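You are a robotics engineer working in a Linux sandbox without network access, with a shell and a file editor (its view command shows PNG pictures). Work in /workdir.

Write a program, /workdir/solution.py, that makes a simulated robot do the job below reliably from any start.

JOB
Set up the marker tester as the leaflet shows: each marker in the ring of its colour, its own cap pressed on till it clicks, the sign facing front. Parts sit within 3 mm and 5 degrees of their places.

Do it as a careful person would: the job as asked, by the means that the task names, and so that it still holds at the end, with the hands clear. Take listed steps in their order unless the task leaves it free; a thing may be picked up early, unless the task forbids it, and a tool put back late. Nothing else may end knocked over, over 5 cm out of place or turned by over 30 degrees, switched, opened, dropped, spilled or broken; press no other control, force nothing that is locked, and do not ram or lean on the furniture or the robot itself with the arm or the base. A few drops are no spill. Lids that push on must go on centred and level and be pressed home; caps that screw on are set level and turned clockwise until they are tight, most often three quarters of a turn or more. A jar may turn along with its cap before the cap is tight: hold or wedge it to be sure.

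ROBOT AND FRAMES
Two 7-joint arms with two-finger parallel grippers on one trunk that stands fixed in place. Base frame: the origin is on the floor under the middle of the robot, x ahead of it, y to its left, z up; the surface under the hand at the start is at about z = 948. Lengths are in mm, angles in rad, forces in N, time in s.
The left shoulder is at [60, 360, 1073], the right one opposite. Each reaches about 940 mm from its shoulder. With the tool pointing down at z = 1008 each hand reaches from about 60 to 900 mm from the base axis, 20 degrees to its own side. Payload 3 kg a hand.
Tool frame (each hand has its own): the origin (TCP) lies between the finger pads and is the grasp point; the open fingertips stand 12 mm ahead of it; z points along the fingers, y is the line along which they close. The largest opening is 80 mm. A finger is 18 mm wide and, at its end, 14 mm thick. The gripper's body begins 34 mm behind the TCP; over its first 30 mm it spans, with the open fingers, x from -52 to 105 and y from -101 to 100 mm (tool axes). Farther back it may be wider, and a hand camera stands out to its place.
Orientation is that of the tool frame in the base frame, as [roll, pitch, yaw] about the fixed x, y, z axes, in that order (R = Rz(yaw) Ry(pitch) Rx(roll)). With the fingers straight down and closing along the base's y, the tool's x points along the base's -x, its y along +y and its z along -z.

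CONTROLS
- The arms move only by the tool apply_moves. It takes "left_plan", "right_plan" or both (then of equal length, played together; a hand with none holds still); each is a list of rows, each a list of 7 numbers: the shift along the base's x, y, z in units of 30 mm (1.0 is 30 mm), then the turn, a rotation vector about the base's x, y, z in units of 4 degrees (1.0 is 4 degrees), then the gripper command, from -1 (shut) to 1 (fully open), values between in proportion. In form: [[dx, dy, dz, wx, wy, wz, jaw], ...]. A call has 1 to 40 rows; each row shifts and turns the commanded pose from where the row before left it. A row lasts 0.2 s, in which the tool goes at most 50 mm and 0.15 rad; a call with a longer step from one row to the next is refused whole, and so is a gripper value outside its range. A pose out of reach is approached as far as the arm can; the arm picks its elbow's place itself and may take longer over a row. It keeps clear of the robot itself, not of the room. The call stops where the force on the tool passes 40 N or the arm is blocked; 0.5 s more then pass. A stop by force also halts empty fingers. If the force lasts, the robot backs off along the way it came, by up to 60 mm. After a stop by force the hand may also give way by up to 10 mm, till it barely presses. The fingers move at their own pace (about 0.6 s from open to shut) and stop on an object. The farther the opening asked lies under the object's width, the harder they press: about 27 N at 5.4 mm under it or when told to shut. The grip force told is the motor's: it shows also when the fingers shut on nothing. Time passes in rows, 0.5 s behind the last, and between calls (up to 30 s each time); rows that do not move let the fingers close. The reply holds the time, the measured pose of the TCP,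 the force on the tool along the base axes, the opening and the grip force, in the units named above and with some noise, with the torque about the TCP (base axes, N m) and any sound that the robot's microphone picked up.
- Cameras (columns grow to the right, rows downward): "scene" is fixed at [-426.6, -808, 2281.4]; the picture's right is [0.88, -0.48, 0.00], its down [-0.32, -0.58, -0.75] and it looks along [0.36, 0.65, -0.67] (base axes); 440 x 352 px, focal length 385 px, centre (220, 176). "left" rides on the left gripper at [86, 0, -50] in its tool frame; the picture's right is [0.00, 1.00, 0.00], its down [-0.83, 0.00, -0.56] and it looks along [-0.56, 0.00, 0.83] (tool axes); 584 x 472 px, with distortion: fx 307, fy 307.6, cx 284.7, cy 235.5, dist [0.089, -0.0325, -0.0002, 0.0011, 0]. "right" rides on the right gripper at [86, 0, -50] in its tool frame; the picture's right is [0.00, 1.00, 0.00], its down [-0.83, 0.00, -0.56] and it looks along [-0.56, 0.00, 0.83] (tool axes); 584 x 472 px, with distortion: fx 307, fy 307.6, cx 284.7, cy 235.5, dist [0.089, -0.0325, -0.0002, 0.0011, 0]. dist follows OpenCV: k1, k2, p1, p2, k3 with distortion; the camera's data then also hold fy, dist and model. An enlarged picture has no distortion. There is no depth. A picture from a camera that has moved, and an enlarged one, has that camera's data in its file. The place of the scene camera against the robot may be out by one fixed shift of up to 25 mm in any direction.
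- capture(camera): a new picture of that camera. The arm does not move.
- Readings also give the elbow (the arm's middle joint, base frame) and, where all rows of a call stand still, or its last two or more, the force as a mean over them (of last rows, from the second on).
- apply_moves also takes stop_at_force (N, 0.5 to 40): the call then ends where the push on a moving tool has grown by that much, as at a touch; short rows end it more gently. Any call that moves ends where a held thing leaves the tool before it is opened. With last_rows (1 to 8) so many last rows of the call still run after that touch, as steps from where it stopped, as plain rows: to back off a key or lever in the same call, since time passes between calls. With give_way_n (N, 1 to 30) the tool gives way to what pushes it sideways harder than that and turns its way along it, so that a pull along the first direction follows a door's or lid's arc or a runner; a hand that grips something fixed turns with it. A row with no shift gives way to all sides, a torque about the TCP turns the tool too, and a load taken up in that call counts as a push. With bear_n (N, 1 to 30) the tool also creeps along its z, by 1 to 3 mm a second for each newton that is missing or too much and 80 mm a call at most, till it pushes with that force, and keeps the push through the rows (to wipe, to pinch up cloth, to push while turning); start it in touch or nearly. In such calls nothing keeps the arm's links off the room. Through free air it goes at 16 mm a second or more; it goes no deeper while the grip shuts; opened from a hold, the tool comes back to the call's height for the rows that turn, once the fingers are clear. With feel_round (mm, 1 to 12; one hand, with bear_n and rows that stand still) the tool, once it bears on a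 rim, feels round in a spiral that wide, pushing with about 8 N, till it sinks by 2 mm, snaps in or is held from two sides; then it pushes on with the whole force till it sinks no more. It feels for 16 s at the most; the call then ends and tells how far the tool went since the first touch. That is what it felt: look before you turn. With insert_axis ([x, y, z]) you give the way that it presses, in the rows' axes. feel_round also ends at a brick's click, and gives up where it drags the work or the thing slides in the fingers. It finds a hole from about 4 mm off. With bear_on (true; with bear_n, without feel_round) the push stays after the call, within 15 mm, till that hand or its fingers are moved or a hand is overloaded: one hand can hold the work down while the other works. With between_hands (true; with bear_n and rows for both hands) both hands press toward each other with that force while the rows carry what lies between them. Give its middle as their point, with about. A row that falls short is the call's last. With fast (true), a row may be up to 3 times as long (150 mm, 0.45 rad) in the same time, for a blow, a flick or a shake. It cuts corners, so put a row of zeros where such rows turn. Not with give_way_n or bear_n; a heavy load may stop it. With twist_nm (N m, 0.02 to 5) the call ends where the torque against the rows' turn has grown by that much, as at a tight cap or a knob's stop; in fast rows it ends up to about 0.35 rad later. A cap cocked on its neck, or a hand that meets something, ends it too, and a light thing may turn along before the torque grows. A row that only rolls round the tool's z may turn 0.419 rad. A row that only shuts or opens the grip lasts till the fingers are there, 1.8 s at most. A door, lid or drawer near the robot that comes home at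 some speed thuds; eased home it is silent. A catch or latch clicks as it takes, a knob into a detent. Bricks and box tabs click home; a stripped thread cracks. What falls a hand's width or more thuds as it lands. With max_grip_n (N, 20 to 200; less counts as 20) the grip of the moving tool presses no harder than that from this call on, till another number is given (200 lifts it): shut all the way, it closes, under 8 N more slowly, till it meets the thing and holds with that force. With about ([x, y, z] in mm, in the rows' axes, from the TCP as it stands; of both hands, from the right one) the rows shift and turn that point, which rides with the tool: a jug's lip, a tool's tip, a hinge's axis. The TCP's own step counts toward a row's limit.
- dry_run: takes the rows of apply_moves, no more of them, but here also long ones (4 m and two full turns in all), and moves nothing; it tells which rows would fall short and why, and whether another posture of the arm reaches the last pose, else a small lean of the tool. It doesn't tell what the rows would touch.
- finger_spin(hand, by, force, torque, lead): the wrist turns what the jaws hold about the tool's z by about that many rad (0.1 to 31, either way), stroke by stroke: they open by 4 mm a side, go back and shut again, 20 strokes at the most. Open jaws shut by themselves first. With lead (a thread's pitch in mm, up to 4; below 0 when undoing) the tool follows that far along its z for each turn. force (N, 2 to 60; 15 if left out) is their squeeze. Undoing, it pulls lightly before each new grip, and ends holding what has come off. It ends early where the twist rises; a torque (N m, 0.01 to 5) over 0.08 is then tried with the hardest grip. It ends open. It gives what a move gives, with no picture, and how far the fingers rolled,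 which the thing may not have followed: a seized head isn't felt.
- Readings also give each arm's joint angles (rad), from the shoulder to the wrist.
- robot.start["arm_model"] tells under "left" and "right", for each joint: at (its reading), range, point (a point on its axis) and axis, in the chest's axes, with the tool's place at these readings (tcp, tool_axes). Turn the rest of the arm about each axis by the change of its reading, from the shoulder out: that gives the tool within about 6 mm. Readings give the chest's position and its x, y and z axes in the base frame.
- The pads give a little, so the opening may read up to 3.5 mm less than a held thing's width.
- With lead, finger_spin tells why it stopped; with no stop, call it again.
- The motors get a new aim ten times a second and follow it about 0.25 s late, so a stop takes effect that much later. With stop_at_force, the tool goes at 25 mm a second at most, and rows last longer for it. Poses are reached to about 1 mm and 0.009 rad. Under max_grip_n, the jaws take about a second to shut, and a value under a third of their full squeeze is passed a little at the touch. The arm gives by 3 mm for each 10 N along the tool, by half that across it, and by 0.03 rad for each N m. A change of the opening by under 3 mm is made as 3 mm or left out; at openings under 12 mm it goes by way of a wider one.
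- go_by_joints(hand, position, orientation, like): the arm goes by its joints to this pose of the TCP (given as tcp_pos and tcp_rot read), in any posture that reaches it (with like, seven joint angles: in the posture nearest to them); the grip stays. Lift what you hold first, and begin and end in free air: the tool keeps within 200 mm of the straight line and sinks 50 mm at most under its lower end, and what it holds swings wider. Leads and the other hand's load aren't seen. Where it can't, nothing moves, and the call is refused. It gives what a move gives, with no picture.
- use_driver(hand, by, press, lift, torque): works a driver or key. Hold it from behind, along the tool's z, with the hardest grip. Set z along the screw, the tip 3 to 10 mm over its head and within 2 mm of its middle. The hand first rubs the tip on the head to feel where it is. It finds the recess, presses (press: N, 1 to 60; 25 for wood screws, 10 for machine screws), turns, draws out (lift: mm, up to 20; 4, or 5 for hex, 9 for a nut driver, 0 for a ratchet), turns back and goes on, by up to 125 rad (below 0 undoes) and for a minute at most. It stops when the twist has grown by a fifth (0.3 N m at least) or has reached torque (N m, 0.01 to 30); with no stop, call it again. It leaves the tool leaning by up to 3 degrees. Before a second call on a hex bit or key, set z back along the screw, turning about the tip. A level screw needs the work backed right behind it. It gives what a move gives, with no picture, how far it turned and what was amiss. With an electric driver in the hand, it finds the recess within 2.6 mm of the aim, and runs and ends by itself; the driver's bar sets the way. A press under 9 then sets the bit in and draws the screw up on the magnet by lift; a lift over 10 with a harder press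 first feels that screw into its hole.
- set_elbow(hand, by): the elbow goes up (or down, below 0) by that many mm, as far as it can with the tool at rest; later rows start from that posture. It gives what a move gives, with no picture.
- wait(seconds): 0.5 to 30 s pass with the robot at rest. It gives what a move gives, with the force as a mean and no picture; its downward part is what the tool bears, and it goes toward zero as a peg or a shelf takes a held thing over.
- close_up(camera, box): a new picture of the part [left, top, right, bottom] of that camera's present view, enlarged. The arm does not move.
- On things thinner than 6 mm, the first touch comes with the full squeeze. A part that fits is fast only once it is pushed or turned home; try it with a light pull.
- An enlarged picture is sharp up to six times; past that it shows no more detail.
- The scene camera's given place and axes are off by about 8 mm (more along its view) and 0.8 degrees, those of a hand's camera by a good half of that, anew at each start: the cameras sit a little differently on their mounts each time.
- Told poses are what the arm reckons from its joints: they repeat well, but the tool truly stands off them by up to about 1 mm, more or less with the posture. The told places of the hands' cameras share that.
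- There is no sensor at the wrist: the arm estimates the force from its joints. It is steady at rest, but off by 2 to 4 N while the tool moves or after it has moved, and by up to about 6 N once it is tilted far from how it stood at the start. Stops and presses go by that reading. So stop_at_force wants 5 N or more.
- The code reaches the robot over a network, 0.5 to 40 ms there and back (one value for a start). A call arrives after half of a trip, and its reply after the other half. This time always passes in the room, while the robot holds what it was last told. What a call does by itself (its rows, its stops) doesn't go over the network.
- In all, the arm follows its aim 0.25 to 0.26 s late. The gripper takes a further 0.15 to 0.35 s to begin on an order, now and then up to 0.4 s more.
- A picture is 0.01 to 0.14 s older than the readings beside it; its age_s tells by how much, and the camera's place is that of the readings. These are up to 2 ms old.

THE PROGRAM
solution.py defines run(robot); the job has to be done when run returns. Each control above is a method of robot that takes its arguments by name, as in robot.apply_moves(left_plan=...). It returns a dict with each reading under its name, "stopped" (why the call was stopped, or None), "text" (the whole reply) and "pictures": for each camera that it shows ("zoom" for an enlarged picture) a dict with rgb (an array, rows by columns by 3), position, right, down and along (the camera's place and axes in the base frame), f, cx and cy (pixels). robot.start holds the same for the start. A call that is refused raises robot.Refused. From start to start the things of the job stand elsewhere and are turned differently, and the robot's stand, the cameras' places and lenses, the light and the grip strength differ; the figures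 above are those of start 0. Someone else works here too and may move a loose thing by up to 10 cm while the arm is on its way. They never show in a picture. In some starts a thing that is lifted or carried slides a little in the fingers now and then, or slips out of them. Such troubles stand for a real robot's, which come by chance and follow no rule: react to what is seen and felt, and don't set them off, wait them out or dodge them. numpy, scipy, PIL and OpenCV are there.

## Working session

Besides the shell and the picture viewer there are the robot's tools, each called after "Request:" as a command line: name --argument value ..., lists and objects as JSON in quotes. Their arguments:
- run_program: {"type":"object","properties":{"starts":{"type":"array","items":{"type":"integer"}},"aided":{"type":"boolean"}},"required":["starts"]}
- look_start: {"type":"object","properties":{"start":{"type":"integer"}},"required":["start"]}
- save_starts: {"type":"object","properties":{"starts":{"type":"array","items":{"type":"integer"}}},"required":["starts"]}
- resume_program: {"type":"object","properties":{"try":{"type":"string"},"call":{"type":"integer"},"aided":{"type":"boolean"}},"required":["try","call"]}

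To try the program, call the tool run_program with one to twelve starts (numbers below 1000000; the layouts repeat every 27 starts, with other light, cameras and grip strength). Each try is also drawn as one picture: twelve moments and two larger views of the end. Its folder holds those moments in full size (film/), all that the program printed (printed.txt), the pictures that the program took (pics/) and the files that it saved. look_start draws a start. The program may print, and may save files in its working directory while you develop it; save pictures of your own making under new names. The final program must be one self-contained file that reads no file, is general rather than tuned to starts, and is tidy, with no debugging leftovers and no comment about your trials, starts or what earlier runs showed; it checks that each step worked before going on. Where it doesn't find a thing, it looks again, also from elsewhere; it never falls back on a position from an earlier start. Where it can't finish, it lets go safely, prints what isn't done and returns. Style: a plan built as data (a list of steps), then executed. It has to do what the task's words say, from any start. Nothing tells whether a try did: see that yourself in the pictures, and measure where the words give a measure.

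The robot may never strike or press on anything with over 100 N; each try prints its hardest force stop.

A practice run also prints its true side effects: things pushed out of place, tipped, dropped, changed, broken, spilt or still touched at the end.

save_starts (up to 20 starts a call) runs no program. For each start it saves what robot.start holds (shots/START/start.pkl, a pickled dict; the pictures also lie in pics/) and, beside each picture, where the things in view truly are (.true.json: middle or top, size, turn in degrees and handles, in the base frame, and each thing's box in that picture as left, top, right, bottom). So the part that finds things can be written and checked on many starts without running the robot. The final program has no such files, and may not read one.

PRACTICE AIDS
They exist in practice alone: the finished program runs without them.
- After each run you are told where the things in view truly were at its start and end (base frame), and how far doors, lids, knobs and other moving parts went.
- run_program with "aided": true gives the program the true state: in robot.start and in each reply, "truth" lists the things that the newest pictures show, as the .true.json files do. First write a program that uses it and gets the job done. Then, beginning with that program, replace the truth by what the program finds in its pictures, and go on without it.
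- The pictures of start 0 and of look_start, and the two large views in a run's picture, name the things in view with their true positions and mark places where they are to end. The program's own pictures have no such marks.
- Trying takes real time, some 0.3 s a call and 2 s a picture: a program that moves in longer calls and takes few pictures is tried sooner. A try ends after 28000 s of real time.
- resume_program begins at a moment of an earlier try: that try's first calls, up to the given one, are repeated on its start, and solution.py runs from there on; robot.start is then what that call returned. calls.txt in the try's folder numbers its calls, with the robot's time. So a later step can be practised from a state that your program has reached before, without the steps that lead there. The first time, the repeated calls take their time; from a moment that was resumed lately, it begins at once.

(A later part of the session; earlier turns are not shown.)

```bash
cd /workdir; cat dev/p4.py
```

```text
# ---------------------------------------------------------------- handling

MOST_TRIES = 8
MARKER_HOVER = 70.0    # from this height a marker neither hides its ring nor, if it has slid, touches the stand


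def surroundings(part, margin=8):
    """Points that frame a part in a picture."""
    return (part.pose(part.shape.surface)[:, None] + margin * grid(*3 * [(-1, 1)])).reshape(-1, 3)


def choose_transfer(bench, part):
    """Straight to the part's place if that is easy, else to a free spot; if it is boxed in, a neighbour goes first."""
    direct = bench.plan_transfer(part, final=True)
    if direct and (direct.cost < 12 or part.shape is SIGN):
        return direct
    if part.shape is not SIGN:
        relay = bench.plan_transfer(part, final=False) or bench.plan_transfer(part, final=False, tight=True)
        if direct and not (relay and relay.cost + 6 < direct.cost):
            return direct
        if relay and relay.cost < 30:
            return relay
        gaps = {other: np.linalg.norm((other.middle - part.middle)[:2]) for other in bench.parts.values()
                if other.known and not other.done and other is not part and other.shape is not SIGN}
        for other in sorted(gaps, key=gaps.get):
            if gaps[other] < 90 and (clearing := bench.plan_transfer(other, final=False)):
                return clearing
        if relay:
            return relay
    part.known = False
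    raise Trouble(f"there is no room to take the {part}")


def take(bench, transfer):
    """Comes down on a part, after a last look at it, and shuts the fingers on it."""
    part, hand, grip = transfer.part, transfer.hand, transfer.grip
    pick, opening = grip.tools[transfer.choice], grip.openings[transfer.choice]
    hand.open(min(opening, hand.opening))
    bench.go(hand, pick.raised(APPROACH))
    hand.open(opening)
    if part.shape is not SIGN:
        before = part.pose
        if not bench.confirm(part, [hand.picture(surroundings(part))]):
            raise Trouble(f"the {part} is no longer where it was")
        pick = part.pose @ before.inverse() @ pick
        if hand.clearance(batch([pick]), bench.cloud(part), bench.ground(part.middle) - 50, opening)[0] < -0.5:
            raise Trouble(f"the {part} has shifted too close to something")
    hand.follow([pick.raised(APPROACH)], within=1)
    if not hand.feel(pick) and hand.pose.p[2] > pick.p[2] + 0.7:
        hand.feel(pick)
    if hand.pose.p[2] > pick.p[2] + 2.5:
        part.known = False
        raise Trouble(f"the hand met something on its way down to the {part}")
    hand.grip(part, pick, grip.hold, grip.width)


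def let_go(hand):
    if hand.held and hand.held.shape is not SIGN:
        hand.held.pose = settled(hand.held.pose)
    hand.open(min(max(hand.reading("opening"), 11) + 13, 80))
    hand.rise(APPROACH)


def set_down(bench, hand, place):
    bench.go(hand, place.raised(APPROACH))
    hand.feel(place.raised(-1.2))
    let_go(hand)


def sight_held_rod(bench, hand):
    """Measures in one picture how the rod sits in the fingers and where it has to go. Gives that goal."""
    part, goal = hand.held, bench.goal(hand.held)
    if part.shape is MARKER:
        seat = Part(MARKER, part.colour, pose=goal.raised(HOLE_DEPTH))
        bodies = [(lathe([(0, RING_OUTSIDE)], 64), part.colour)]
    else:
        seat = bench.parts[MARKER, part.ring]
        bodies = seat.bodies
    view = hand.picture(np.vstack([surroundings(part), seat.pose(bodies[0][0])]))
    pose = fit_held_rod(view, part, view.tool @ hand.hold)
    if not pose:
        raise Trouble(f"the {part} is not seen in the fingers")
    hand.hold, part.pose = view.tool.inverse() @ pose, pose
    found = fit([view], bodies, seat.pose, np.array([1, 1, 0.5, 0.5, 0.5, 0.01]), (4, 2, 1, 0.5), bench.in_sight(seat))
    if found.quality < 0.35:
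        seat.known = seat.done = bench.stand_known = False
        raise Trouble(f"the place for the {part} is not where it was")
    return Pose((found.pose @ seat.pose.inverse() @ goal).p, goal.R)


def sight_held_sign(bench, hand):
    """Lets the other camera measure how the sign sits in the fingers, and where the slot is. Gives that goal."""
    slides = [(0, y, z, tip, 0, 0) for y, z, tip in grid((0, -7, 7), (0, -7, 7), (0, -5, 5))]
    pose, _ = bench.sight_sign(hand.held, bench.other[hand], hand.pose @ hand.hold, slides, alone=False)
    if not pose:
        raise Trouble("the sign is not seen in the fingers")
    hand.hold = hand.pose.inverse() @ pose
    return bench.goal(hand.held)


def insert(bench, hand, place):
    """Lowers the held part into its place, as deep as it goes under a light touch."""
    part = hand.held
    for attempt, aside in enumerate((0, 0, 1, -1, 0)):
        high = part.shape is MARKER and hand.ease(place.raised(MARKER_HOVER)) > 5
        bench.go(hand, place.raised(MARKER_HOVER if high else APPROACH), alone=not attempt)
        if part.shape is SIGN:
            place = sight_held_sign(bench, hand) @ Pose((aside, 0, 0)) @ hand.hold.inverse()
        else:
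            goal = sight_held_rod(bench, hand)
            place = placing(place, hand.hold, goal.p + 2.5 * aside * unit(place.axis * (1, 1, 0)), UP)
        if bench.rate(hand, batch([place]), part.shape.width + 12, bench.cloud(part), bench.kit.p[2])[0] == np.inf:
            place, cost = bench.rate_places(hand, part, hand.pose, hand.hold, part.shape.width, final=True)
            if cost == np.inf:
                break
            continue
        hand.follow([place.raised(APPROACH)], within=0.7)
        part.clicked = False
        hand.feel(place.raised(-2))
        if part.clicked and part.shape is CAP or hand.pose.p[2] - place.p[2] < (10 if part.shape is CAP else 5):
            return
        hand.follow([place.raised(APPROACH)])
    part.ends_known = part.shape is not CAP
    raise Trouble(f"the {part} did not go into its place")


def finish_marker(bench, hand):
    """Lets go of a marker and looks whether it stays in its ring."""
    marker = hand.held
    let_go(hand)
    marker.pose = bench.goal(marker)
    if not (bench.confirm(marker, [hand.picture(surroundings(marker))]) and bench.in_place(marker)):
        marker.known = False
        raise Trouble(f"the {marker} does not stand in its ring")
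    marker.pose = bench.goal(marker)


def finish_cap(bench, hand):
    """Presses a cap home till it clicks, and lets go. One that stays silent time and again is left as it is."""
    cap = hand.held
    for force in (22, 28, 30):
        if not cap.clicked:
            hand.press_down(force)
    let_go(hand)
    cap.pose, cap.known = bench.goal(cap), cap.clicked
    if not cap.clicked and cap.troubles < MOST_TRIES // 2:
        raise Trouble(f"the {cap} did not click")


def finish_sign(bench, hand):
    """Lets go of the sign while it bears on a lip of its slot, which keeps it from leaning, and looks whether it did."""
    sign, middle = hand.held, hand.pose
    leans = [(2.5 * lean, 0, 0, 0, 1.6 * lean, 0) for lean in (-1.5, 1.5)]
    for attempt, way in enumerate(3 * (-3, 3)):
        if attempt:
            hand.play([middle])
            hand.open(0.0)
        hand.play([Pose(middle.p + share * way * bench.kit.R[:, 0], middle.R) for share in (1 / 3, 2 / 3, 1)])
        hand.open(24.0)
        pose, _ = bench.sight_sign(sign, bench.other[hand], bench.goal(sign), leans, alone=False)
        sign.pose, sign.known = pose or sign.pose, bool(pose)
        if not sign.known or bench.in_place(sign):
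            break
    hand.rise(APPROACH)
    if not (sign.known and bench.in_place(sign)):
        raise Trouble("the sign does not stand upright in its slot")


FINISH = {MARKER: finish_marker, CAP: finish_cap, SIGN: finish_sign}


def locate(bench, part):
    if not bench.stand_known:
        bench.recheck_stand()
    if not part.known:
        bench.find_sign(part) if part.shape is SIGN else bench.find(part)
    if not part.ends_known:
        bench.tell_ends(part)


def put_in_place(bench, part):
    """Takes a part to its place, on the way setting it down for a better grip where that is needed."""
    for _ in range(6):
        locate(bench, part)
        there = bench.in_place(part)
        if there and (part.shape is not CAP or part.clicked):
            return
        transfer = bench.plan_transfer(part, final=True) if there else choose_transfer(bench, part)
        if not transfer:
            break
        take(bench, transfer)
        if not there:
            transfer.hand.rise(APPROACH)
            (insert if transfer.final else set_down)(bench, transfer.hand, transfer.place)
        if transfer.final:
            return FINISH[part.shape](bench, transfer.hand)
    raise Trouble(f"no good grip on the {part} was found")


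def put_aside(bench, hand):
    """Sets a held part down: in its holder or on a free spot, or failing that right where the hand is."""
    part = hand.held
    try:
        if part.shape is SIGN:
            place = bench.holder @ hand.hold.inverse()
        else:
            place, cost = bench.rate_places(hand, part, hand.pose, hand.hold, hand.reading("opening"), final=False)
            if cost == np.inf:
                raise Trouble(f"there is no free spot for the {part}")
        set_down(bench, hand, place)
    except Trouble:
        for _ in range(3):
            if not hand.held or hand.feel(hand.pose.raised(-120)):
                break
        let_go(hand)
    part.known = False


def make_safe(bench):
    """Sets down whatever is still held and lifts the hands off the work."""
    for hand in bench.hands if bench.kit else ():
        try:
            if hand.held:
                put_aside(bench, hand)
            elif hand.opening == 0:
                let_go(hand)
            elif hand.clearance(batch([hand.pose]), bench.cloud(), bench.kit.p[2], hand.reading("opening"))[0] < 8:
                hand.rise(25)
            if hand.wound_up:
                bench.park(hand)
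        except Exception as trouble:
            print("Trouble while making safe:", trouble)


def attempt(bench, action, *details):
    """Tells whether an action went through; if not, the hands are made safe."""
    try:
        action(bench, *details)
        return True
    except Exception as trouble:
        print("Trouble:", trouble)
        make_safe(bench)
        return False


# ---------------------------------------------------------------- the plan

def calibrate(bench):
    bench.find_stand()
    bench.calibrate()


def survey(bench):
    """Finds the sign, the caps and the markers."""
    bench.find_sign(bench.parts[SIGN, None])
    for shape, hand, area, wishes in ((CAP, bench.right, PEG_AREA, ((-50, 36), (15, 30))),
                                      (MARKER, bench.left, RACK_AREA, ((-50, 36), (-15, 50), (30, 30)))):
        views = [bench.look(hand, bench.kit(area), wish) for wish in wishes]
        parts = [part for part in bench.parts.values() if part.shape is shape]
        for part in 2 * parts:
            if not part.known:
                bench.recognise(part, views, may_lean=False)
    for part in bench.parts.values():
        if not part.known:
            attempt(bench, Bench.find, part)
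    bench.surveyed = True


def prepare(bench, action):
    return any(attempt(bench, action) for _ in range(3))


def place_all(bench, shape, rings):
    """Puts these parts in their places: a lost one first, else the nearest; one that failed twice waits for the others."""
    parts = [bench.parts[shape, ring] for ring in rings]
    while waiting := [part for part in parts if not part.done]:
        part = min(waiting, key=lambda part: (part.troubles // 2, part.known and 1 + part.middle[0]))
        if shape is CAP and not bench.parts[MARKER, part.ring].done:
            part = bench.parts[MARKER, part.ring]
        if part.troubles >= MOST_TRIES:
            return False
        part.done = attempt(bench, put_in_place, part)
        part.troubles += not part.done
    return True


PLAN = [(prepare, calibrate),
        (prepare, survey),
        (place_all, MARKER, ROWS[0]),
        (place_all, CAP, ROWS[0]),
        (place_all, MARKER, ROWS[1]),
        (place_all, CAP, ROWS[1]),
        (place_all, SIGN, [None])]


def run(robot):
    bench = Bench(robot)
    for step, *details in PLAN:
        if not step(bench, *details):
            break
    for hand in 2 * bench.hands:
        attempt(bench, Bench.park, hand)
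    left = [str(part) for part in bench.parts.values() if not part.done or part.shape is CAP and not part.clicked]
    print("Not done: " + ", ".join(left) if left else "The marker tester is set up.")
```

```bash
cd /workdir; cat dev/p1.py | head -290
```

```text
"""Sets up the marker tester in the leaflet's order: back row of markers, their caps, front row, their caps, sign.

Lengths are in mm and angles in degrees. Everything is found with the hand cameras, which are first calibrated on
the stand's rings. Grips and routes are chosen against a model of the hand and of what has been seen.
"""
import itertools
from dataclasses import dataclass

import cv2
import numpy as np
from scipy.ndimage import gaussian_filter1d, maximum_filter
from scipy.optimize import least_squares
from scipy.sparse.csgraph import dijkstra
from scipy.spatial import ConvexHull
from scipy.spatial.transform import Rotation

# ---------------------------------------------------------------- geometry

UP = np.array([0.0, 0.0, 1.0])
DOWN = np.diag([-1.0, 1.0, -1.0])


class Trouble(Exception):
    """A check failed; the step has to be tried afresh."""


class NoRoute(Trouble):
    """An arm can't get to a pose; it has not moved."""


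def unit(v):
    return v / np.maximum(np.linalg.norm(v, axis=-1, keepdims=True), 1e-9)


def dot(a, b):
    return np.sum(a * b, axis=-1)


def turn(vector):
    """Rotation matrices from rotation vectors."""
    return Rotation.from_rotvec(np.array(vector, float), degrees=True).as_matrix()


def about(axis, angle):
    """Rotation matrices about the x, y or z axis."""
    return turn(np.multiply.outer(angle, np.eye(3)["xyz".index(axis)]))


def turn_vector(R):
    return Rotation.from_matrix(R).as_rotvec(degrees=True)


def swing(a, b):
    """The shortest rotation vector that takes direction a to direction b."""
    normal = np.cross(a, b) + [0.0, 1e-7, 0.0]
    return unit(normal) * np.degrees(np.arctan2(np.linalg.norm(normal, axis=-1), dot(a, b)))[..., None]


def heading(v):
    return np.degrees(np.arctan2(v[..., 1], v[..., 0]))


def wrap(angle):
    return (angle + 180) % 360 - 180


def pointing(azimuth, tilt):
    """The tool's orientation with the fingers tilted from straight down toward an azimuth, the camera below them."""
    return about("z", azimuth) @ about("y", -np.asarray(tilt, float)) @ DOWN


def grid(*axes):
    """All combinations of the given values, one to a row."""
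    return np.stack(np.meshgrid(*axes, indexing="ij"), -1).reshape(-1, len(axes)).astype(float)


class Pose:
    """A rigid placement, or a batch of them."""

    def __init__(self, p=(0, 0, 0), R=np.eye(3)):
        self.p, self.R = np.asarray(p, float), np.asarray(R, float)

    def __matmul__(self, other):
        return Pose(self.p + np.einsum("...ij,...j->...i", self.R, other.p), self.R @ other.R)

    def __call__(self, points):
        return np.asarray(points, float) @ self.R.T + self.p

    def __getitem__(self, index):
        return Pose(self.p[index], self.R[index])

    @property
    def axis(self):
        return self.R[..., 2]

    def inverse(self):
        back = np.swapaxes(self.R, -1, -2)
        return Pose(-np.einsum("...ij,...j->...i", back, self.p), back)

    def raised(self, by):
        return Pose(self.p + np.multiply.outer(by, UP), self.R)

    def nudged(self, change, pivot=(0, 0, 0)):
        """Shifted along and turned about its own axes, the turn being about a pivot."""
        R = turn(change[3:])
        return self @ Pose(change[:3] + pivot - R @ pivot, R)


def batch(poses):
    return Pose([pose.p for pose in poses], [pose.R for pose in poses])


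def lathe(profile, sides=32):
    """Points on a body of revolution given as (height, radius) pairs."""
    angles = np.linspace(0, 2 * np.pi, sides, endpoint=False)
    return np.array([(r * np.cos(a), r * np.sin(a), h) for h, r in profile for a in angles])


def block(xs, ys, zs, spacing):
    """Points on the top and the sides of a box."""
    points = grid(*(np.linspace(lo, hi, int(np.ceil((hi - lo) / spacing)) + 1) for lo, hi in (xs, ys, zs)))
    return points[np.isin(points[:, 0], xs) | np.isin(points[:, 1], ys) | (points[:, 2] == zs[1])]


# ---------------------------------------------------------------- the kit's shapes
# The kit's frame lies under the middle of the stand, on the board; x points to its back, y to the left.

TABLE_HEIGHT, BOARD_THICKNESS = 948.0, 11.0
BOARD = ((-171, 139), (-310, 310), (-BOARD_THICKNESS, 0))
TIERS = [((-58, -10), (-85, 85), (0, 35)), ((-10, 58), (-85, 85), (0, 55))]
RACK = ((-117, 74), (148, 260), (0, 24))
NEST = ((-68, 68), (-96, 96), (0, 7))
HOLDER = ((-40, 68), (-292, -268), (0, 24))
PEGS = grid((-91, -21, 49), (-215, -155), (0,))
RINGS = np.array([(x, y, z) for x, z in ((13, 55), (-33, 35)) for y in (52, 0, -52)], float)
ROWS = (range(0, 3), range(3, 6))
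RING_OUTSIDE, RING_INSIDE, HOLE_DEPTH = 18.4, 11.1, 27.5
SLOT_FLOOR, SLOT_DEPTH = np.array([49.0, 0.0, 35.0]), 20.0
BARREL_LENGTH, MARKER_LENGTH, CAP_LENGTH = 92.0, 127.0, 46.4
SIGN_HALF_WIDTH, SIGN_HEIGHT = 77.0, 175.0

FIXTURES = np.vstack(
    [block(*box, 7) for box in TIERS] + [block(*box, 10) for box in (RACK, NEST, HOLDER)]
    + [peg + lathe([(7, 6.1), (13, 6.1), (14.3, 4)], 12) for peg in PEGS]
    + [grid((137,), range(-170, 291, 12), (30, 55, 78))]
    + [grid((150 + 0.72 * rise,), range(-170, 291, 20), (80 + rise,)) for rise in range(0, 270, 20)])
STORES = np.vstack([block(*RACK[:2], (0, MARKER_LENGTH), 14), block((-66, 94), HOLDER[1], (0, SIGN_HEIGHT), 14)])


@dataclass(frozen=True, eq=False)
class Shape:
    """A part's form. Its z runs up from the end that goes in first; the sign's print faces its -x."""
    name: str
    length: float          # of the coloured body
    width: float           # between the fingers
    outline: np.ndarray    # corners of the coloured body
    surface: np.ndarray    # points on the whole part
    core: tuple            # the room that it needs when carried, as a rounded box: middle, half sizes, radius


MARKER = Shape("marker", BARREL_LENGTH, 18.0, lathe([(0.2, 8), (1.2, 8.85), (91.3, 8.85), (92, 8.4)]),
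               lathe([(h, 9) for h in np.linspace(0, 92, 12)] + [(100, 7.3), (108, 7.3), (119, 3.3), (127, 1)], 10),
               ((0, 0, 58.5), (0, 0, 63), 9.0))
NECK, NIB = lathe([(92, 7.25), (108, 7.25), (118.5, 3)]), lathe([(118.5, 2.3), (122, 2.3), (127, 0.6)], 12)
CAP = Shape("cap", CAP_LENGTH, 19.5, lathe([(0.3, 9.75), (35, 9.75), (46.1, 8.95)]),
            lathe([(h, 9.75) for h in np.linspace(0, 46.4, 8)] + [(46.4, 4)], 14),
            ((0, 0, 23.2), (0, 0, 17), 10.0))
SIGN = Shape("sign", SIGN_HEIGHT, 3.0, grid((-1.5, 1.5), (-SIGN_HALF_WIDTH, SIGN_HALF_WIDTH), (0, SIGN_HEIGHT)),
             grid((0,), np.linspace(-SIGN_HALF_WIDTH, SIGN_HALF_WIDTH, 21), np.linspace(0, SIGN_HEIGHT, 23)),
             ((0, 0, SIGN_HEIGHT / 2), (1.5, SIGN_HALF_WIDTH, SIGN_HEIGHT / 2), 0.0))


@dataclass(eq=False)
class Part:
    shape: Shape
    colour: str = None
    ring: int = None
    pose: Pose = None      # where it was last seen or felt
    known: bool = False    # whether it is believed to be there still
    ends_known: bool = False
    clicked: bool = False  # whether it was heard to click while it was held
    done: bool = False
    troubles: int = 0

    def __str__(self):
        return " ".join(filter(None, (self.colour, self.shape.name)))

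    @property
    def middle(self):
        return self.pose((0, 0, self.shape.length / 2))

    @property
    def upright(self):
        return abs(self.pose.axis[2]) > 0.7

    @property
    def bodies(self):
        """The convex pieces that show in a picture, as corners and colour."""
        return [(self.shape.outline, self.colour)] + [(NECK, "white"), (NIB, self.colour)] * (self.shape is MARKER)


def end_for_end(pose, shape):
    return pose @ Pose((0, 0, shape.length), about("x", 180))


def inside(box, points, margin=0.0):
    (x0, x1), (y0, y1), _ = box
    x, y = points[..., 0], points[..., 1]
    return (x > x0 - margin) & (x < x1 + margin) & (y > y0 - margin) & (y < y1 + margin)


def support_height(points):
    """The height of what lies under points of the kit's frame."""
    height = np.full(points.shape[:-1], -BOARD_THICKNESS)
    for box in (BOARD, RACK, *TIERS):
        height[inside(box, points)] = box[2][1]
    return height


# ---------------------------------------------------------------- vision

BOARD_RGB = np.array([130.0, 112.0, 79.0])
HUES = {"red": (1, 16, 0.45), "orange": (26, 8, 0.7), "green": (120, 45, 0.24),
        "blue": (225, 26, 0.24), "purple": (293, 38, 0.22)}    # middle, half range, least saturation
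COLOURS = (*HUES, "black")


def ramp(value, middle, width):
    return np.clip(0.5 + (value - middle) / width, 0, 1)


class View:
    """A picture with its camera's corrected pose and colour balance."""

    def __init__(self, picture, mount=np.zeros(6), gain=1.0):
        left, _, right = np.linalg.svd(np.array([picture[k] for k in ("right", "down", "along")]).T)
        self.picture = picture
        self.told = Pose(picture["position"], left @ right)
        self.camera = self.told.nudged(mount)
        self.rgb = cv2.GaussianBlur(np.float32(picture["rgb"] * gain), (0, 0), 0.6)
        self.maps = {}

    def project(self, points, camera=None):
        lens, local = self.picture, (camera or self.camera).inverse()(points)
        x, y = (local[..., i] / np.maximum(local[..., 2], 1.0) for i in (0, 1))
        if "dist" in lens:
            k1, k2, p1, p2, k3 = lens["dist"]
            rr = np.minimum(x * x + y * y, 2.0)
            bulge = 1 + rr * (k1 + rr * (k2 + rr * k3))
            x, y = (x * bulge + 2 * p1 * x * y + p2 * (rr + 2 * x * x),
                    y * bulge + 2 * p2 * x * y + p1 * (rr + 2 * y * y))
        return np.stack([lens["f"] * x + lens["cx"], lens.get("fy", lens["f"]) * y + lens["cy"]], -1)

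    def scale(self, points):
        """Pixels per mm at these points."""
        return self.picture["f"] / np.maximum(dot(points - self.camera.p, self.camera.axis), 1.0)

    def shows(self, pixels, border=2):
        return np.all((pixels >= border) & (pixels <= np.array(self.rgb.shape[1::-1]) - 1 - border), axis=-1)

    @staticmethod
    def read(image, pixels):
        """The image's values at these pixels; zero outside it."""
        flat = np.float32(pixels).reshape(-1, 2)
        rows = np.resize(flat, (len(flat) // 1000 + 1, 1000, 2))
        values = cv2.remap(image, rows, None, cv2.INTER_LINEAR).reshape(-1, *image.shape[2:])
        return values[:len(flat)].reshape(*pixels.shape[:-1], *image.shape[2:])

    def likeness(self, colour):
        """For each pixel, from 0 to 1, how well it shows this colour."""
        if colour not in self.maps:
            hue, saturation, value = cv2.split(cv2.cvtColor(self.rgb / 255, cv2.COLOR_RGB2HSV))
            value, chroma = value * 255, value * saturation * 255
            if colour == "black":
                mirrors_wood = abs(hue - 37) < 15
                like = ramp(-value, -58, 20) * ramp(-chroma, np.where(mirrors_wood, -28, -19), 10)
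            elif colour == "white":
                like = ramp(value, 65, 20) * ramp(-saturation, -0.25, 0.1)
            else:
                middle, spread, least = HUES[colour.removeprefix("shaded ")]
                like = ramp(-abs(wrap(hue - middle)), -spread, 6) * ramp(saturation, least, 0.12)
                like *= ramp(value, 62, 30) if colour == "orange" else ramp(chroma, 11, 6)
            self.maps[colour] = np.float32(like)
        return self.maps[colour]

    def share(self, colour, points):
        return self.read(self.likeness(colour), self.project(points))


def silhouette(view, bodies, pose, spacing):
```

```bash
cd /workdir; cat dev/p1.py | tail -n +291; cat dev/dbg.py; cat dev/sub.py; cat dev/lg.sh
```

```text
    """For each convex body: its colour, points on its outline that no nearer body hides, and their outward normals."""
    nearer, eye = [], pose.inverse()(view.camera.p)
    for corners, colour in sorted(bodies, key=lambda body: max(body[0][:, 2].min() - eye[2], eye[2] - body[0][:, 2].max())):
        pixels = view.project(pose(corners))
        hull = ConvexHull(pixels, qhull_options="QJ")
        ring = np.append(hull.vertices, hull.vertices[0])
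        edges = np.diff(pixels[ring], axis=0)
        along = np.append(0, np.cumsum(np.linalg.norm(edges, axis=1))) / view.scale(pose(corners.mean(0)))
        at = np.linspace(0, along[-1], int(np.clip(along[-1] / spacing, 4, 200)), endpoint=False)
        points = np.stack([np.interp(at, along, corners[ring, i]) for i in range(3)], 1)
        normals = unit(edges[np.searchsorted(along, at, "right") - 1, ::-1] * (1, -1))
        spots = view.project(pose(points))
        free = view.shows(spots, 6)
        for sides in nearer:
            free &= (spots @ sides[:, :2].T + sides[:, 2]).max(1) > 2
        nearer.append(hull.equations)
        yield colour, points[free], normals[free]


def find_edges(view, points, normals, colour, reach):
    """Looks up to `reach` mm along the normals for the body's edge. Gives the pixels found and which are trustworthy."""
    scale = np.median(view.scale(points))
    half = int(2 * max(reach * scale, 1.5)) + 6
    steps = 0.5 * np.arange(-half, half + 1)
    start = view.project(points)
    lines = start[:, None] + normals[:, None] * steps[:, None]
    if colour and reach > 1:
        strength = -60 * gaussian_filter1d(view.read(view.likeness(colour), lines), 2.5, axis=1, order=1)
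    else:
        strength = np.linalg.norm(gaussian_filter1d(view.read(view.rgb, lines), 2, axis=1, order=1), axis=2)
    peak = 4 + (strength * (1 - 0.3 * (steps / steps[-1]) ** 2))[:, 4:-4].argmax(1)
    before, best, after = (strength[np.arange(len(points)), peak + i] for i in (-1, 0, 1))
    offset = steps[peak] + 0.25 * (before - after) / np.minimum(before - 2 * best + after, -1e-6)
    good = (best >= np.maximum(before, after)) & (best > 1.2) & view.shows(lines[:, [0, -1]], 0).all(1)
    found = start + normals * np.where(good, offset, 0)[:, None]
    if colour:
        within = found[:, None] - normals[:, None] * (1.5 + scale * np.array([[0.5], [1.5], [2.5], [4]]))
        good &= view.read(view.likeness(colour), within).max(1) > 0.4
    return found, good


def evened(start, found, normals, limit):
    """Edges found on a rod's two flanks, without the error in its width that their gloss brings."""
    wider, side = dot(found - start, normals), dot(normals, normals[:1]) > 0
    if min(side.sum(), (~side).sum()) < 3:
        return found
    return found - normals * np.clip((np.median(wider[side]) + np.median(wider[~side])) / 2, -limit, limit)


@dataclass
class Fit:
    pose: Pose
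    quality: float = 0.0    # the share of the outline in view that has an edge where the pose puts it
    ends: float = 0.0       # the same share at that end of a rod which fits worse
    misfit: float = 1.0


def fit(views, bodies, guess, spread, reaches=(5, 2.5, 1.2, 0.7), usable=None, start=None):
    """Moves a set of convex bodies (corners, colour) until their outlines lie on the edges in the pictures.

    `spread` tells how far the pose may be from the guess, along and about its own axes, and `usable` picks
    the points of the outline that nothing hides. A rod's flanks only tell where its axis is, not how near.
    """
    everything = np.vstack([corners for corners, _ in bodies])
    pivot, spacing = everything.mean(0), np.linalg.norm(np.ptp(everything, axis=0)) / 60
    change = np.zeros(6) if start is None else start
    for reach in reaches:
        pose, seen, tally = guess.nudged(change, pivot), [], []
        for view in views:
            for colour, points, normals in silhouette(view, bodies, pose, spacing):
                placed = pose(points)
                keep = usable(view, placed) if usable and len(points) else np.ones(len(points), bool)
                if not keep.any():
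                    continue
                found, good = find_edges(view, placed, normals, colour, reach)
                pixels, scale = view.project(placed), view.scale(placed)[:, None]
                flank = ~np.isin(points[:, 2], everything[:, 2]) & (np.hypot(*points.T[:2]) < 10)
                good, glossy = good & keep, good & keep & flank
                found[glossy] = evened(pixels[glossy], found[glossy], normals[glossy], 0.7 * scale[glossy])
                points[flank, :2] = 0
                found += view.project(pose(points)) - pixels
                seen.append((view, points[good], found[good], (normals / (scale + 1.3))[good]))
                tally.append((keep, good, keep & ~flank & (points[:, 2] < 10), keep & ~flank & (points[:, 2] > 10)))
        if sum(len(points) for _, points, _, _ in seen) < 12:
            return Fit(guess)

        def gaps(trial):
            moved = guess.nudged(trial, pivot)
            return np.concatenate([dot(view.project(moved(points)) - found, weights)
                                   for view, points, found, weights in seen])

        def residuals(trial):
            gap = gaps(trial) / (0.25 * reach)
            return np.append(0.5 * np.sign(gap) * np.sqrt(np.log1p(gap * gap)), trial / spread)

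        change = least_squares(residuals, change, method="lm", max_nfev=120).x
    keep, good, *ends = np.hstack(tally)
    gap, total = abs(gaps(change)), max(keep.sum(), 0.6 * len(keep), 50 * len(views))
    return Fit(guess.nudged(change, pivot), np.sum(gap < 0.5) / total,
               min((np.sum(gap[end[good]] < 0.5) + 1) / (end.sum() + 2) for end in ends),
               1 - np.sum(np.exp(-(gap / 0.3) ** 2)) / total)


def ring_band(radius, centre=(0, 0, 0)):
    return lathe([(0, radius)], 16) + centre


def ring_bodies(colours):
    return [(lathe([(0, RING_OUTSIDE)], 64) + ring, colour) for ring, colour in zip(RINGS, colours)]


def search_stand(view):
    """The stand's rough pose in a wide picture, from its pattern of six rings, or None."""
    step = 2.0
    xs, ys = np.arange(380, 940, step), np.arange(-560, 600, step)
    marked = np.maximum.reduce([view.likeness(colour) for colour in COLOURS])
    radius = step * np.hypot(*np.mgrid[-13:14, -13:14])
    band = np.float32((radius > RING_INSIDE + 1) & (radius < RING_OUTSIDE - 1))
    around = np.float32((radius > RING_OUTSIDE + 2) & (radius < RING_OUTSIDE + 7))
    level, ringness = TABLE_HEIGHT + BOARD_THICKNESS, {}
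    for z in set(RINGS[:, 2]):
        plan = view.read(marked, view.project(grid(xs, ys, (level + z,)))).reshape(len(xs), len(ys))
        ringness[z] = cv2.filter2D(plan, -1, band / band.sum() - around / around.sum())
    best, pose = 0.42, None
    for yaw in range(-60, 61, 3):
        offsets = np.rint(RINGS @ about("z", yaw).T / step).astype(int)
        score = np.mean([np.roll(ringness[ring[2]], -offset[:2], (0, 1)) for ring, offset in zip(RINGS, offsets)], 0)
        i, j = np.unravel_index(score.argmax(), score.shape)
        if score[i, j] > best:
            best, pose = score[i, j], Pose((xs[i], ys[j], level), about("z", yaw))
    return pose


def read_ring_colours(view, kit):
    """Gives each ring the colour that it shows, each colour once."""
    shares = [{colour: view.share(colour, kit(ring_band(14.7, ring))).mean() for colour in COLOURS} for ring in RINGS]
    return max(itertools.permutations(COLOURS), key=lambda order: sum(s[c] for s, c in zip(shares, order)))


def rod_pattern(part):
    """What a picture of a rod should and should not show: colour, weight, places along it and to its sides."""
    length, radius = part.shape.length, part.shape.width / 2
    body, beside = length * np.linspace(0.1, 0.9, 5), (-radius - 4, radius + 4)
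    pattern = [(part.colour, 1.0, grid(body, (-0.7 * radius, 0, 0.7 * radius))), (part.colour, -0.6, grid(body, beside))]
    if part.shape is CAP:
        return pattern + [(part.colour, -0.3, grid((-11, length + 11), (0,)))]
    return pattern + [("white", 0.6, grid((98, 107), (-4, 4))), ("white", -0.3, grid((100, 112), beside)),
                      ("white", -0.3, grid((70, 80), (-6, 6))), (part.colour, 0.3, grid((120, 123), (0,)))]


def search_rod(views, part, kit, others, leaning):
    """The likeliest rough poses of a marker or cap: standing or lying, or else leaning on something.

    `others` are things of its colour that are accounted for.
    """
    maps = [{colour: view.likeness(colour).copy() for colour in (part.colour, "white")} for view in views]
    for (view, like), corners in itertools.product(zip(views, maps), others):
        if np.all(view.scale(corners) < 30):
            cv2.fillConvexPoly(like[part.colour], cv2.convexHull(np.int32(view.project(corners))), 0.15)
    spots = grid(np.arange(-290, 150, 3), np.arange(-420, 420, 3), (0,))
    floor, anchor = support_height(spots), 0.85 * BARREL_LENGTH if part.shape is MARKER else CAP_LENGTH / 2
    yaws = range(0, 360 if part.shape is MARKER else 180, 10)
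    if leaning:
        options = [([floor + lift for lift in range(12, int(anchor) + 6, 5)], grid(yaws, range(30, 151, 15)))]
    else:
        options = [([floor + part.shape.width / 2], grid(yaws, (90,))),
                   ([np.where(inside(RACK, spots) & (part.shape is MARKER), 0, floor) + anchor], [(0, 0)])]
    found = []
    for heights, turns in options:
        anchors = kit(np.vstack([spots + np.outer(height, UP) for height in heights]))
        pixels = [view.project(anchors) for view in views]
        lit = np.prod([(view.read(cv2.blur(like[part.colour], (9, 9)), at) + 0.1) * view.shows(at)
                       for view, like, at in zip(views, maps, pixels)], 0) ** (1 / len(views))
        anchors = anchors[np.argsort(-lit)[:min(1200, np.sum(lit > 0.2))]]
        for yaw, tilt in turns if len(anchors) else ():
            R = about("z", yaw) @ about("y", tilt)
            axis, score = R[:, 2], 0
            for (view, like), (colour, weight, places) in itertools.product(zip(views, maps), rod_pattern(part)):
                across = unit(np.cross(anchors - view.camera.p, axis))
                points = anchors + (places[:, :1, None] - anchor) * axis + places[:, 1:, None] * across
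                score += weight * view.read(like[colour], view.project(points)).mean(0) / len(views)
            found.append((score.max(), Pose(anchors[score.argmax()] - anchor * axis, R)))
    return [pose for score, pose in sorted(found, key=lambda item: -item[0])[:3] if score > 0.3]


def fit_held_rod(view, part, guess):
    """The pose of a rod in the camera's own fingers, or None. If it has slid or tipped, its ends show how far."""
    shape, colour = part.shape, "shaded orange" if part.colour == "orange" else part.colour
    eye, grip = guess.inverse()([view.camera.p, view.tool.p])
    slides = np.arange(-26, 14.1, 0.5)
    slide, tip = grid(slides, np.linspace(-21, 21, 85) if shape is MARKER else (0,)).T
    tipped = about("y", tip)
    poses = guess @ Pose(grip - tipped @ grip + slide[:, None] * tipped[..., 2], tipped)
    near_side = about("z", heading(eye) + np.arange(-45, 46, 15))[..., 0] * (shape.width / 2 - 0.5)

    def at(image, *heights):
        points = np.vstack([near_side + h * UP for h in heights])
        return view.read(image, view.project(poses.p[:, None] + points @ np.swapaxes(poses.R, 1, 2)))

    score = -np.hypot(slide, tip) / 100
    for end, inward in ((0, 1), (shape.length, -1)):
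        step = np.linalg.norm(at(view.rgb, end + inward) - at(view.rgb, end - inward), axis=2)
        score += np.tanh(np.median(step, axis=1) / 30) * at(view.likeness(colour), *end + inward * np.array((1, 3, 6))).mean(1)
    peaks = np.nonzero(score == maximum_filter(score.reshape(len(slides), -1), 5).ravel())[0]
    best, to_beat = None, 0.4
    untipped = [guess @ Pose((across, 0, 0)) for across in (0, -2.5, 2.5)]
    for start in untipped + [poses[i] for i in peaks[np.argsort(-score[peaks])[:10]]]:
        found = fit([view], [(shape.outline, colour), *part.bodies[1:]], start, np.array([1.5, 0.4, 1.5, 0.7, 0.6, 0.01]),
                    (1, 1, 0.5), past_fingers)
        if found.quality + found.ends > to_beat:
            best, to_beat = found.pose, found.quality + found.ends + 0.1
            if found.quality > 0.7 and found.ends > 0.55:
                break
    return best


def mouth_evidence(views, part, usable):
    """Above zero where the cap's mouth is at the end where its pose has it; a size of one or more is a clear sign.

    A mouth is darker than its rim, and the closed end tapers.
    """
    sides = (part.pose, end_for_end(part.pose, CAP))
    fits = [fit(views, part.bodies, side, np.array([1, 1, 1, 2, 2, 0.01]), (0.7, 0.7), usable) for side in sides]
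    evidence = (fits[1].misfit - fits[0].misfit) / 0.1
    for view, (sign, side) in itertools.product(views, zip((1, -1), sides)):
        facing = dot(unit(side.p - view.camera.p), side.axis)
        bore, rim = side(lathe([(0, 2), (0, 4), (0, 6)], 24)), side(lathe([(0, 8.4)], 24))
        if facing > 0.35 and view.shows(view.project(side.p), 20) and usable(view, bore).mean() > 0.8:
            bore, rim = (view.read(view.rgb, view.project(points)).sum(1) for points in (bore, rim))
            darkness = 1 - np.percentile(bore, 30) / np.median(rim)
            evidence += sign * facing * np.clip((darkness - 0.14) / 0.1, -1, 1)
    return evidence


def shows_print(views, pose):
    """Whether the sign's face in these views, its -x one, bears the coloured strokes."""
    face = pose(grid((-1.5,), range(-55, 56, 2), range(60, 150)))
    return sum(view.share(colour, face).mean() for view in views for colour in ("red", "green", "blue")) > 0.02


# ================================================================ DEV ONLY
import pickle as _pk, time as _tm, traceback as _tb, functools as _ft
np.set_printoptions(precision=1, suppress=True, linewidth=200)
_S = dict(n=0, f=0, truth=[], t0=_tm.time(), bench=None, quiet=0)
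def _log(*a):
    b = _S['bench']; t = max(h.reply['time'] for h in b.hands) if b else 0
    with open('log.txt', 'a') as fh: _print('[%5.0f %4.0f]' % (t, _tm.time() - _S['t0']), *a, file=fh)
_print = print
class _Abort(BaseException): pass
def print(*a):
    _log('PRINT', *a); _print(*a, flush=True); _S['quiet'] += 1
    if a and a[0].startswith('Trouble') and not isinstance(a[-1], Trouble): _log(_tb.format_exc())
    if _S['quiet'] > 10: raise _Abort()
def _near(p, name):
    c = [t for t in _S['truth'] if name in t['name'] and 'centre' in t and (name != 'marker' or t['name'] == 'tester marker')]
    if not c: return ''
    t = min(c, key=lambda t: np.linalg.norm(np.array(t['centre']) - p))
    return 'err %s (tilt %s yaw %s)' % (p - np.array(t['centre']), t['tilt'], t['yaw'] + 90)
def _pp(part):
    if not part.pose: return f'{part}: none'
    mid = part.pose((0, 0, 63.5)) if part.shape is MARKER else part.middle
    return '%s at %s tilt %.1f head %.0f %s' % (part, mid, np.degrees(np.arccos(np.clip(part.pose.axis[2], -1, 1))), heading(part.pose.axis), _near(mid, part.shape.name))
class _Robot:
    def __init__(s, r): s.r = r; s.start = r.start; s.Refused = r.Refused; s.n = 0; s.e = {}; s.p = {}
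    def __getattr__(s, k):
        def call(**kw):
            if _tm.time() - _S['t0'] > 4500: raise _Abort()
            r = getattr(s.r, k)(**kw); s.n += 1
            if k in ('capture', 'close_up') and r.get('truth'): _S['truth'] = r['truth']
            if r.get('heard'): _log('   heard', r['heard'], 'call', s.n)
            if r.get('stopped'): _log('   stopped:', r['stopped'][:110], 'call', s.n)
            if k in ('set_elbow', 'go_by_joints'): _log('   ', k, kw['hand'], 'q', r[kw['hand'] + '_joint angles'], 'elbow', s.e.get(kw['hand']), '->', r[kw['hand'] + '_elbow'], 'tcp moved %.1f' % np.linalg.norm(np.subtract(r[kw['hand'] + '_tcp_pos'], s.p[kw['hand']])))
            for h in ('left', 'right'):
                if h + '_elbow' in r: s.e[h] = r[h + '_elbow']; s.p[h] = r[h + '_tcp_pos']
            if k == 'dry_run' and 'fall short' in r['text']: _log('   dry:', r['text'][:200])
            return r
        return call
_pic = Hand.picture
def _picture(self, points=None):
    v = _pic(self, points); _S['n'] += 1; v.n = _S['n']
    _pk.dump(dict(picture=v.picture, mount=self.mount, gain=self.gain, tool=(v.tool.p, v.tool.R), opening=v.opening, side=self.side, truth=_S['truth']), open('v%03d.pkl' % v.n, 'wb'))
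    return v
Hand.picture = _picture
_fit = fit
def fit(views, bodies, guess, spread, reaches=(5, 2.5, 1.2, 0.7), usable=None, start=None):
    r = _fit(views, bodies, guess, spread, reaches, usable, start); _S['f'] += 1
    ims = []
    for v in views:
        im = np.ascontiguousarray(np.clip(v.rgb * 1.4, 0, 255).astype(np.uint8)[:, :, ::-1])
        ev = np.vstack([c for c, _ in bodies])
        for colour, pts, nrm in silhouette(v, bodies, r.pose, np.linalg.norm(np.ptp(ev, axis=0)) / 60):
            if not len(pts): continue
            P = r.pose(pts); px = v.project(P); keep = usable(v, P) if usable else np.ones(len(P), bool)
            found, good = find_edges(v, P, nrm, colour, reaches[-1])
            gap = abs(dot(px - found, nrm) / (v.scale(P) + 1.3))
            for q, k, g, d in zip(px, keep, good, gap):
                if abs(q).max() < 5000: cv2.circle(im, tuple(np.rint(q * 16).astype(int)), 18, (255, 0, 255) if not k else (0, 255, 0) if g and d < .5 else (0, 0, 255), -1, cv2.LINE_AA, 4)
        cv2.putText(im, 'f%d v%d %s q%.2f' % (_S['f'], getattr(v, 'n', 0), bodies[0][1], r.quality), (4, 16), 0, .55, (0, 255, 255), 1)
        ims.append(cv2.resize(im, (584, 472)))
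    cv2.imwrite('f%03d.jpg' % _S['f'], np.hstack(ims))
    d = guess.inverse() @ r.pose
    _log('      fit f%d v%s %s q%.2f m%.2f shift %s turn %s' % (_S['f'], [getattr(v, 'n', 0) for v in views], bodies[0][1], r.quality, r.misfit, d.p, turn_vector(d.R)))
    return r
def _wrap(owner, name, after=None, before=None):
    f = owner[name] if isinstance(owner, dict) else getattr(owner, name)
    @_ft.wraps(f)
    def g(*a, **k):
        if before: _log(name, before(*a, **k))
        r = f(*a, **k)
        if after: _log('  ', name, '->', after(r, *a, **k))
        return r
    owner.__setitem__(name, g) if isinstance(owner, dict) else setattr(owner, name, g)
def _tp(T): return '%s az %.0f tilt %.0f' % (T.p, heading(-T.R[:, 0]), np.degrees(np.arcsin(-T.R[2, 0])))
_G = globals()
_wrap(Bench, 'calibrate', lambda r, b: 'kit %s yaw %.2f L %s R %s gains %s %s %s' % (b.kit.p, heading(b.kit.R[:, 0]), np.round(b.left.mount, 2).tolist(), np.round(b.right.mount, 2).tolist(), np.round(b.left.gain, 2).tolist(), np.round(b.right.gain, 2).tolist(), [b.parts[CAP, i].colour for i in range(6)]))
_wrap(Bench, 'track_stand', lambda r, b, *a: '%s kit %s yaw %.2f truth %s' % (r, np.round(b.kit.p, 2).tolist(), heading(b.kit.R[:, 0]), [(t['centre'], t['yaw']) for t in _S['truth'] if 'wooden' in t['name']]))
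_wrap(Bench, 'find_stand', lambda r, b: (b.kit.p, heading(b.kit.R[:, 0])))
_wrap(Bench, 'accept', lambda r, b, part, *a, **k: (r, _pp(part)))
_wrap(Bench, 'find', lambda r, b, part: _pp(part), lambda b, part: str(part))
_wrap(Bench, 'find_sign', lambda r, b, part: _pp(part) + ' faces %.0f' % heading(-part.pose.R[:, 0]))
_wrap(Bench, 'tell_ends', lambda r, b, part: (part.ends_known, _pp(part)))
_wrap(Bench, 'sight_sign', lambda r, b, s, *a, **k: _pp(Part(SIGN, pose=r[0])))
_wrap(Bench, 'look', lambda r, b, h, *a, **k: 'v%d %s %s elbow %s dz %.0f q %s' % (r.n, h.side, _tp(h.pose), h.reading('elbow'), h.posture(h.pose)[0][2] - h.reading('elbow')[2], h.reading('joint angles')[:3]))
_wrap(_G, 'mouth_evidence', lambda r, *a: round(r, 2))
_wrap(_G, 'choose_transfer', lambda r, b, part: '%s final=%s %s cost %.1f open %.0f pick %s place %s' % (r.part, r.final, r.hand.side, r.cost, r.grip.openings[r.choice], _tp(r.grip.tools[r.choice]), _tp(r.place)))
_wrap(Hand, 'grip', lambda r, h, *a: 'opening %s at %s off %s elbow %s call %d' % (h.reading('opening'), h.pose.p, h.pose.p - a[1].p, h.reading('elbow'), h.robot.n))
_wrap(Hand, 'feel', lambda r, h, goal: 'touched=%s off %s F %s' % (r, h.pose.p - goal.p, h.reading('contact_force')))
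_wrap(Hand, 'press_down', lambda r, h, f: 'at %s F %s' % (h.pose.p, h.reading('contact_force')))
_wrap(_G, 'sight_held_rod', lambda r, b, h: 'goal off %s held %s pad at %.1f' % (r.p - b.goal(h.held).p, _pp(h.held), h.hold.inverse()((0, 0, 3))[2]), lambda b, h: 'pad at %.1f' % h.hold.inverse()((0, 0, 3))[2])
_wrap(_G, 'put_in_place', lambda r, b, part: 'DONE ' + _pp(part), lambda b, part: '%s call %d' % (part, b.left.robot.n))
_init = Bench.__init__
def _binit(self, robot):
    _init(self, robot); _S['bench'] = self
Bench.__init__ = _binit
_run = run
def run(robot):
    try: _run(_Robot(robot))
    except _Abort: _print('ABORTED')
    except Exception as e: _log(_tb.format_exc()); _print('CRASH', repr(e))
def sub(f,pairs):
    s=open(f).read()
    for a,b in pairs:
        assert s.count(a)==1,(f,a,s.count(a))
        s=s.replace(a,b)
    open(f,'w').write(s)
# lg.sh run pattern-from : compact log
grep -v "look ->" /workdir/runs/$1/log.txt | grep -v "fit f.*shift" | sed -n "/${2:-put_in_place}/,\$p" | sed 's/  */ /g; s/(True, //; s/ elbow \[[^]]*\]//; s/stopped in row/row/' | cut -c1-${3:-170}
```

```bash
cd /workdir; cat dev/plancheck.py; ls shots | head -40; ls runs | tail -14; sh dev/lg.sh 026_start76 'put_in_place' 200 | grep -n -B6 -A3 PRINT | head -60
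```

```text
import sys,pickle,time,numpy as np
sys.path.insert(0,'/workdir/dev')
exec(open('/workdir/dev/p1.py').read()+open('/workdir/dev/p2.py').read()+open('/workdir/dev/p3.py').read())
from layouts import things,centre
RC=['blue','purple','black','red','orange','green']
MK={'blue':(-91,175),'orange':(-21,175),'red':(49,175),'black':(-91,235),'purple':(-21,235),'green':(49,235)}
CP={'orange':(-91,-155),'green':(-21,-155),'blue':(49,-155),'purple':(-91,-215),'black':(-21,-215),'red':(49,-215)}
class R: pass
def make(n):
    r=R(); r.start=pickle.load(open(f'/workdir/shots/{n}/start.pkl','rb'))
    T=things(n); c=centre(T)
    if c is None: c=np.array([741.,110])
    b=Bench(r); b.kit=Pose((*c,959)); b.surveyed=True
    caps=[t for t in T if t['name']=='marker cap']
    for (shape,ring),p in b.parts.items():
        p.known=p.ends_known=True
        if shape is SIGN: p.pose=b.kit@Pose((14,-280.5,0),about('z',-90)); continue
        p.colour=RC[ring]
        if shape is MARKER: p.pose=b.kit@Pose((*MK[p.colour],0))
        else:
            t=min(caps,key=lambda t:np.linalg.norm(np.array(t['centre'][:2])-c-CP[p.colour]))
            if t['tilt']<10: p.pose=Pose((*t['centre'][:2],959))
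            else:
                Rm=about('z',t['yaw']+90)@about('y',90)
                p.pose=Pose(np.array((*t['centre'][:2],959+9.75))-Rm[:,2]*23.2,Rm)
    return b
def desc(b,t,part):
    if not t: return 'NONE'
    tool=t.grip.tools[t.choice]; h=t.hand
    f=lambda T:'az%4d tilt%3d ease%3d room%4.1f'%(heading(-T.R[:,0]) if T.R[2,0]<=0.01 or True else 0,np.degrees(np.arcsin(-T.R[2,0])),min(h.ease(T),h.ease(T.raised(45))),h.clearance(batch([T]),b.cloud(part),959,t.grip.openings[t.choice])[0])
    return '%-5s cost%5.1f o%2d h%3d | %s | %s'%(h.side,t.cost,t.grip.openings[t.choice],t.grip.hold.inverse().p[2],f(tool),f(t.place))
if __name__=='__main__':
  for n in map(int,sys.argv[1:]):
    b=make(n); print('== layout',n,b.kit.p)
    order=[]
    for row in ROWS:
        for shape in (MARKER,CAP):
            order+=sorted([b.parts[shape,r] for r in row],key=lambda p:p.middle[0])
    for part in order+[b.parts[SIGN,None]]:
        for k in range(3):
            t0=time.time(); t=b.plan_transfer(part,True); kind='final'
            if (not t or t.cost>12) and part.shape is not SIGN:
                t2=b.plan_transfer(part,False)
                if t2 and (not t or t2.cost+6<t.cost): t=t2; kind='relay'
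            if part.shape is CAP or not t or n<3: print('%-14s %s %s %s %.1fs'%(part,'up ' if part.upright else 'lie',kind,desc(b,t,part),time.time()-t0))
            if not t: break
            part.pose=settled(t.place@t.grip.hold)
            if kind=='final': break
        part.pose=b.goal(part)
0
1
10
11
12
13
14
15
16
17
18
19
2
20
21
22
23
24
25
26
27
28
29
3
30
31
4
5
6
7
8
9
024_start3
025_start3
026_start56
026_start71
026_start72
026_start73
026_start76
026_start78
026_start81
026_start82
026_start83
026_start86
026_start89
026_start94
99-[ 390 435] feel -> touched=False off [-0. 0.2 0. ] F [-1.8, -1.1, 2.5]
100-[ 391 437] grip -> opening 17.3 at [ 787.3 285. 1040.4] off [-0. 0.2 0.1] call 293
101-[ 392 440] set_elbow left q [0.019, 0.319, 0.009, 1.934, -0.733, 0.026, 0.749] -> [237.1, 355.9, 1346.8] tcp moved 0.1
102-[ 396 444] set_elbow left q [0.131, 0.002, -0.059, 2.286, -0.665, -0.002, 0.667] -> [143.1, 354.0, 1389.1] tcp moved 0.4
103-[ 400 448] set_elbow left q [-0.052, 0.126, 0.372, 2.18, 0.134, -0.03, -0.188] -> [177.1, 335.8, 1377.0] tcp moved 0.3
104-[ 400 448] sight_held_rod pad at 78.0
105:[ 400 449] PRINT Trouble: the place for the red marker is not where it was
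106-[ 409 460] set_elbow left q [-0.119, -0.052, 0.513, 2.463, -0.504, 0.026, -2.587] -> [119.9, 325.9, 1391.9] tcp moved 0.7
107-[ 412 463] set_elbow left q [-0.19, 0.033, 0.527, 2.407, -0.983, 0.01, -2.178] -> [148.0, 334.8, 1387.0] tcp moved 0.2
108-[ 415 466] feel -> touched=False off [ 0.1 -0. -0.1] F [-0.2, 0.5, 2.1]
--
194-[ 696 784] set_elbow right q [-2.522, -0.857, 2.506, 0.913, 1.695, 1.421, -1.6] -> [318.1, -236.0, 1229.9] tcp moved 0.3
195-[ 697 784] put_in_place -> DONE sign at [ 788.6 109.5 1082. ] tilt 0.7 head -179 err [-0.4 -0.5 1. ] (tilt 1 yaw 0.0)
196-[ 702 789] set_elbow right q [-2.203, -0.36, 2.244, 1.525, 1.168, 1.435, -1.241] -> [206.0, -269.0, 1351.0] tcp moved 1.1
197-[ 709 793] set_elbow right q [-2.391, 0.44, 2.545, 1.981, 0.016, 1.484, -0.141] -> [37.8, -444.1, 1387.9] tcp moved 0.4
198-[ 713 796] set_elbow right q [-2.766, 0.6, 2.793, 2.086, -0.194, 1.627, 0.072] -> [-36.1, -428.2, 1376.9] tcp moved 0.8
199-[ 714 799] go_by_joints right q [0.166, -0.569, -0.208, 2.089, -0.11, 1.609, -0.017] -> [-38.0, -393.9, 1382.9] tcp moved 0.5
200:[ 720 799] PRINT The marker tester is set up.
```

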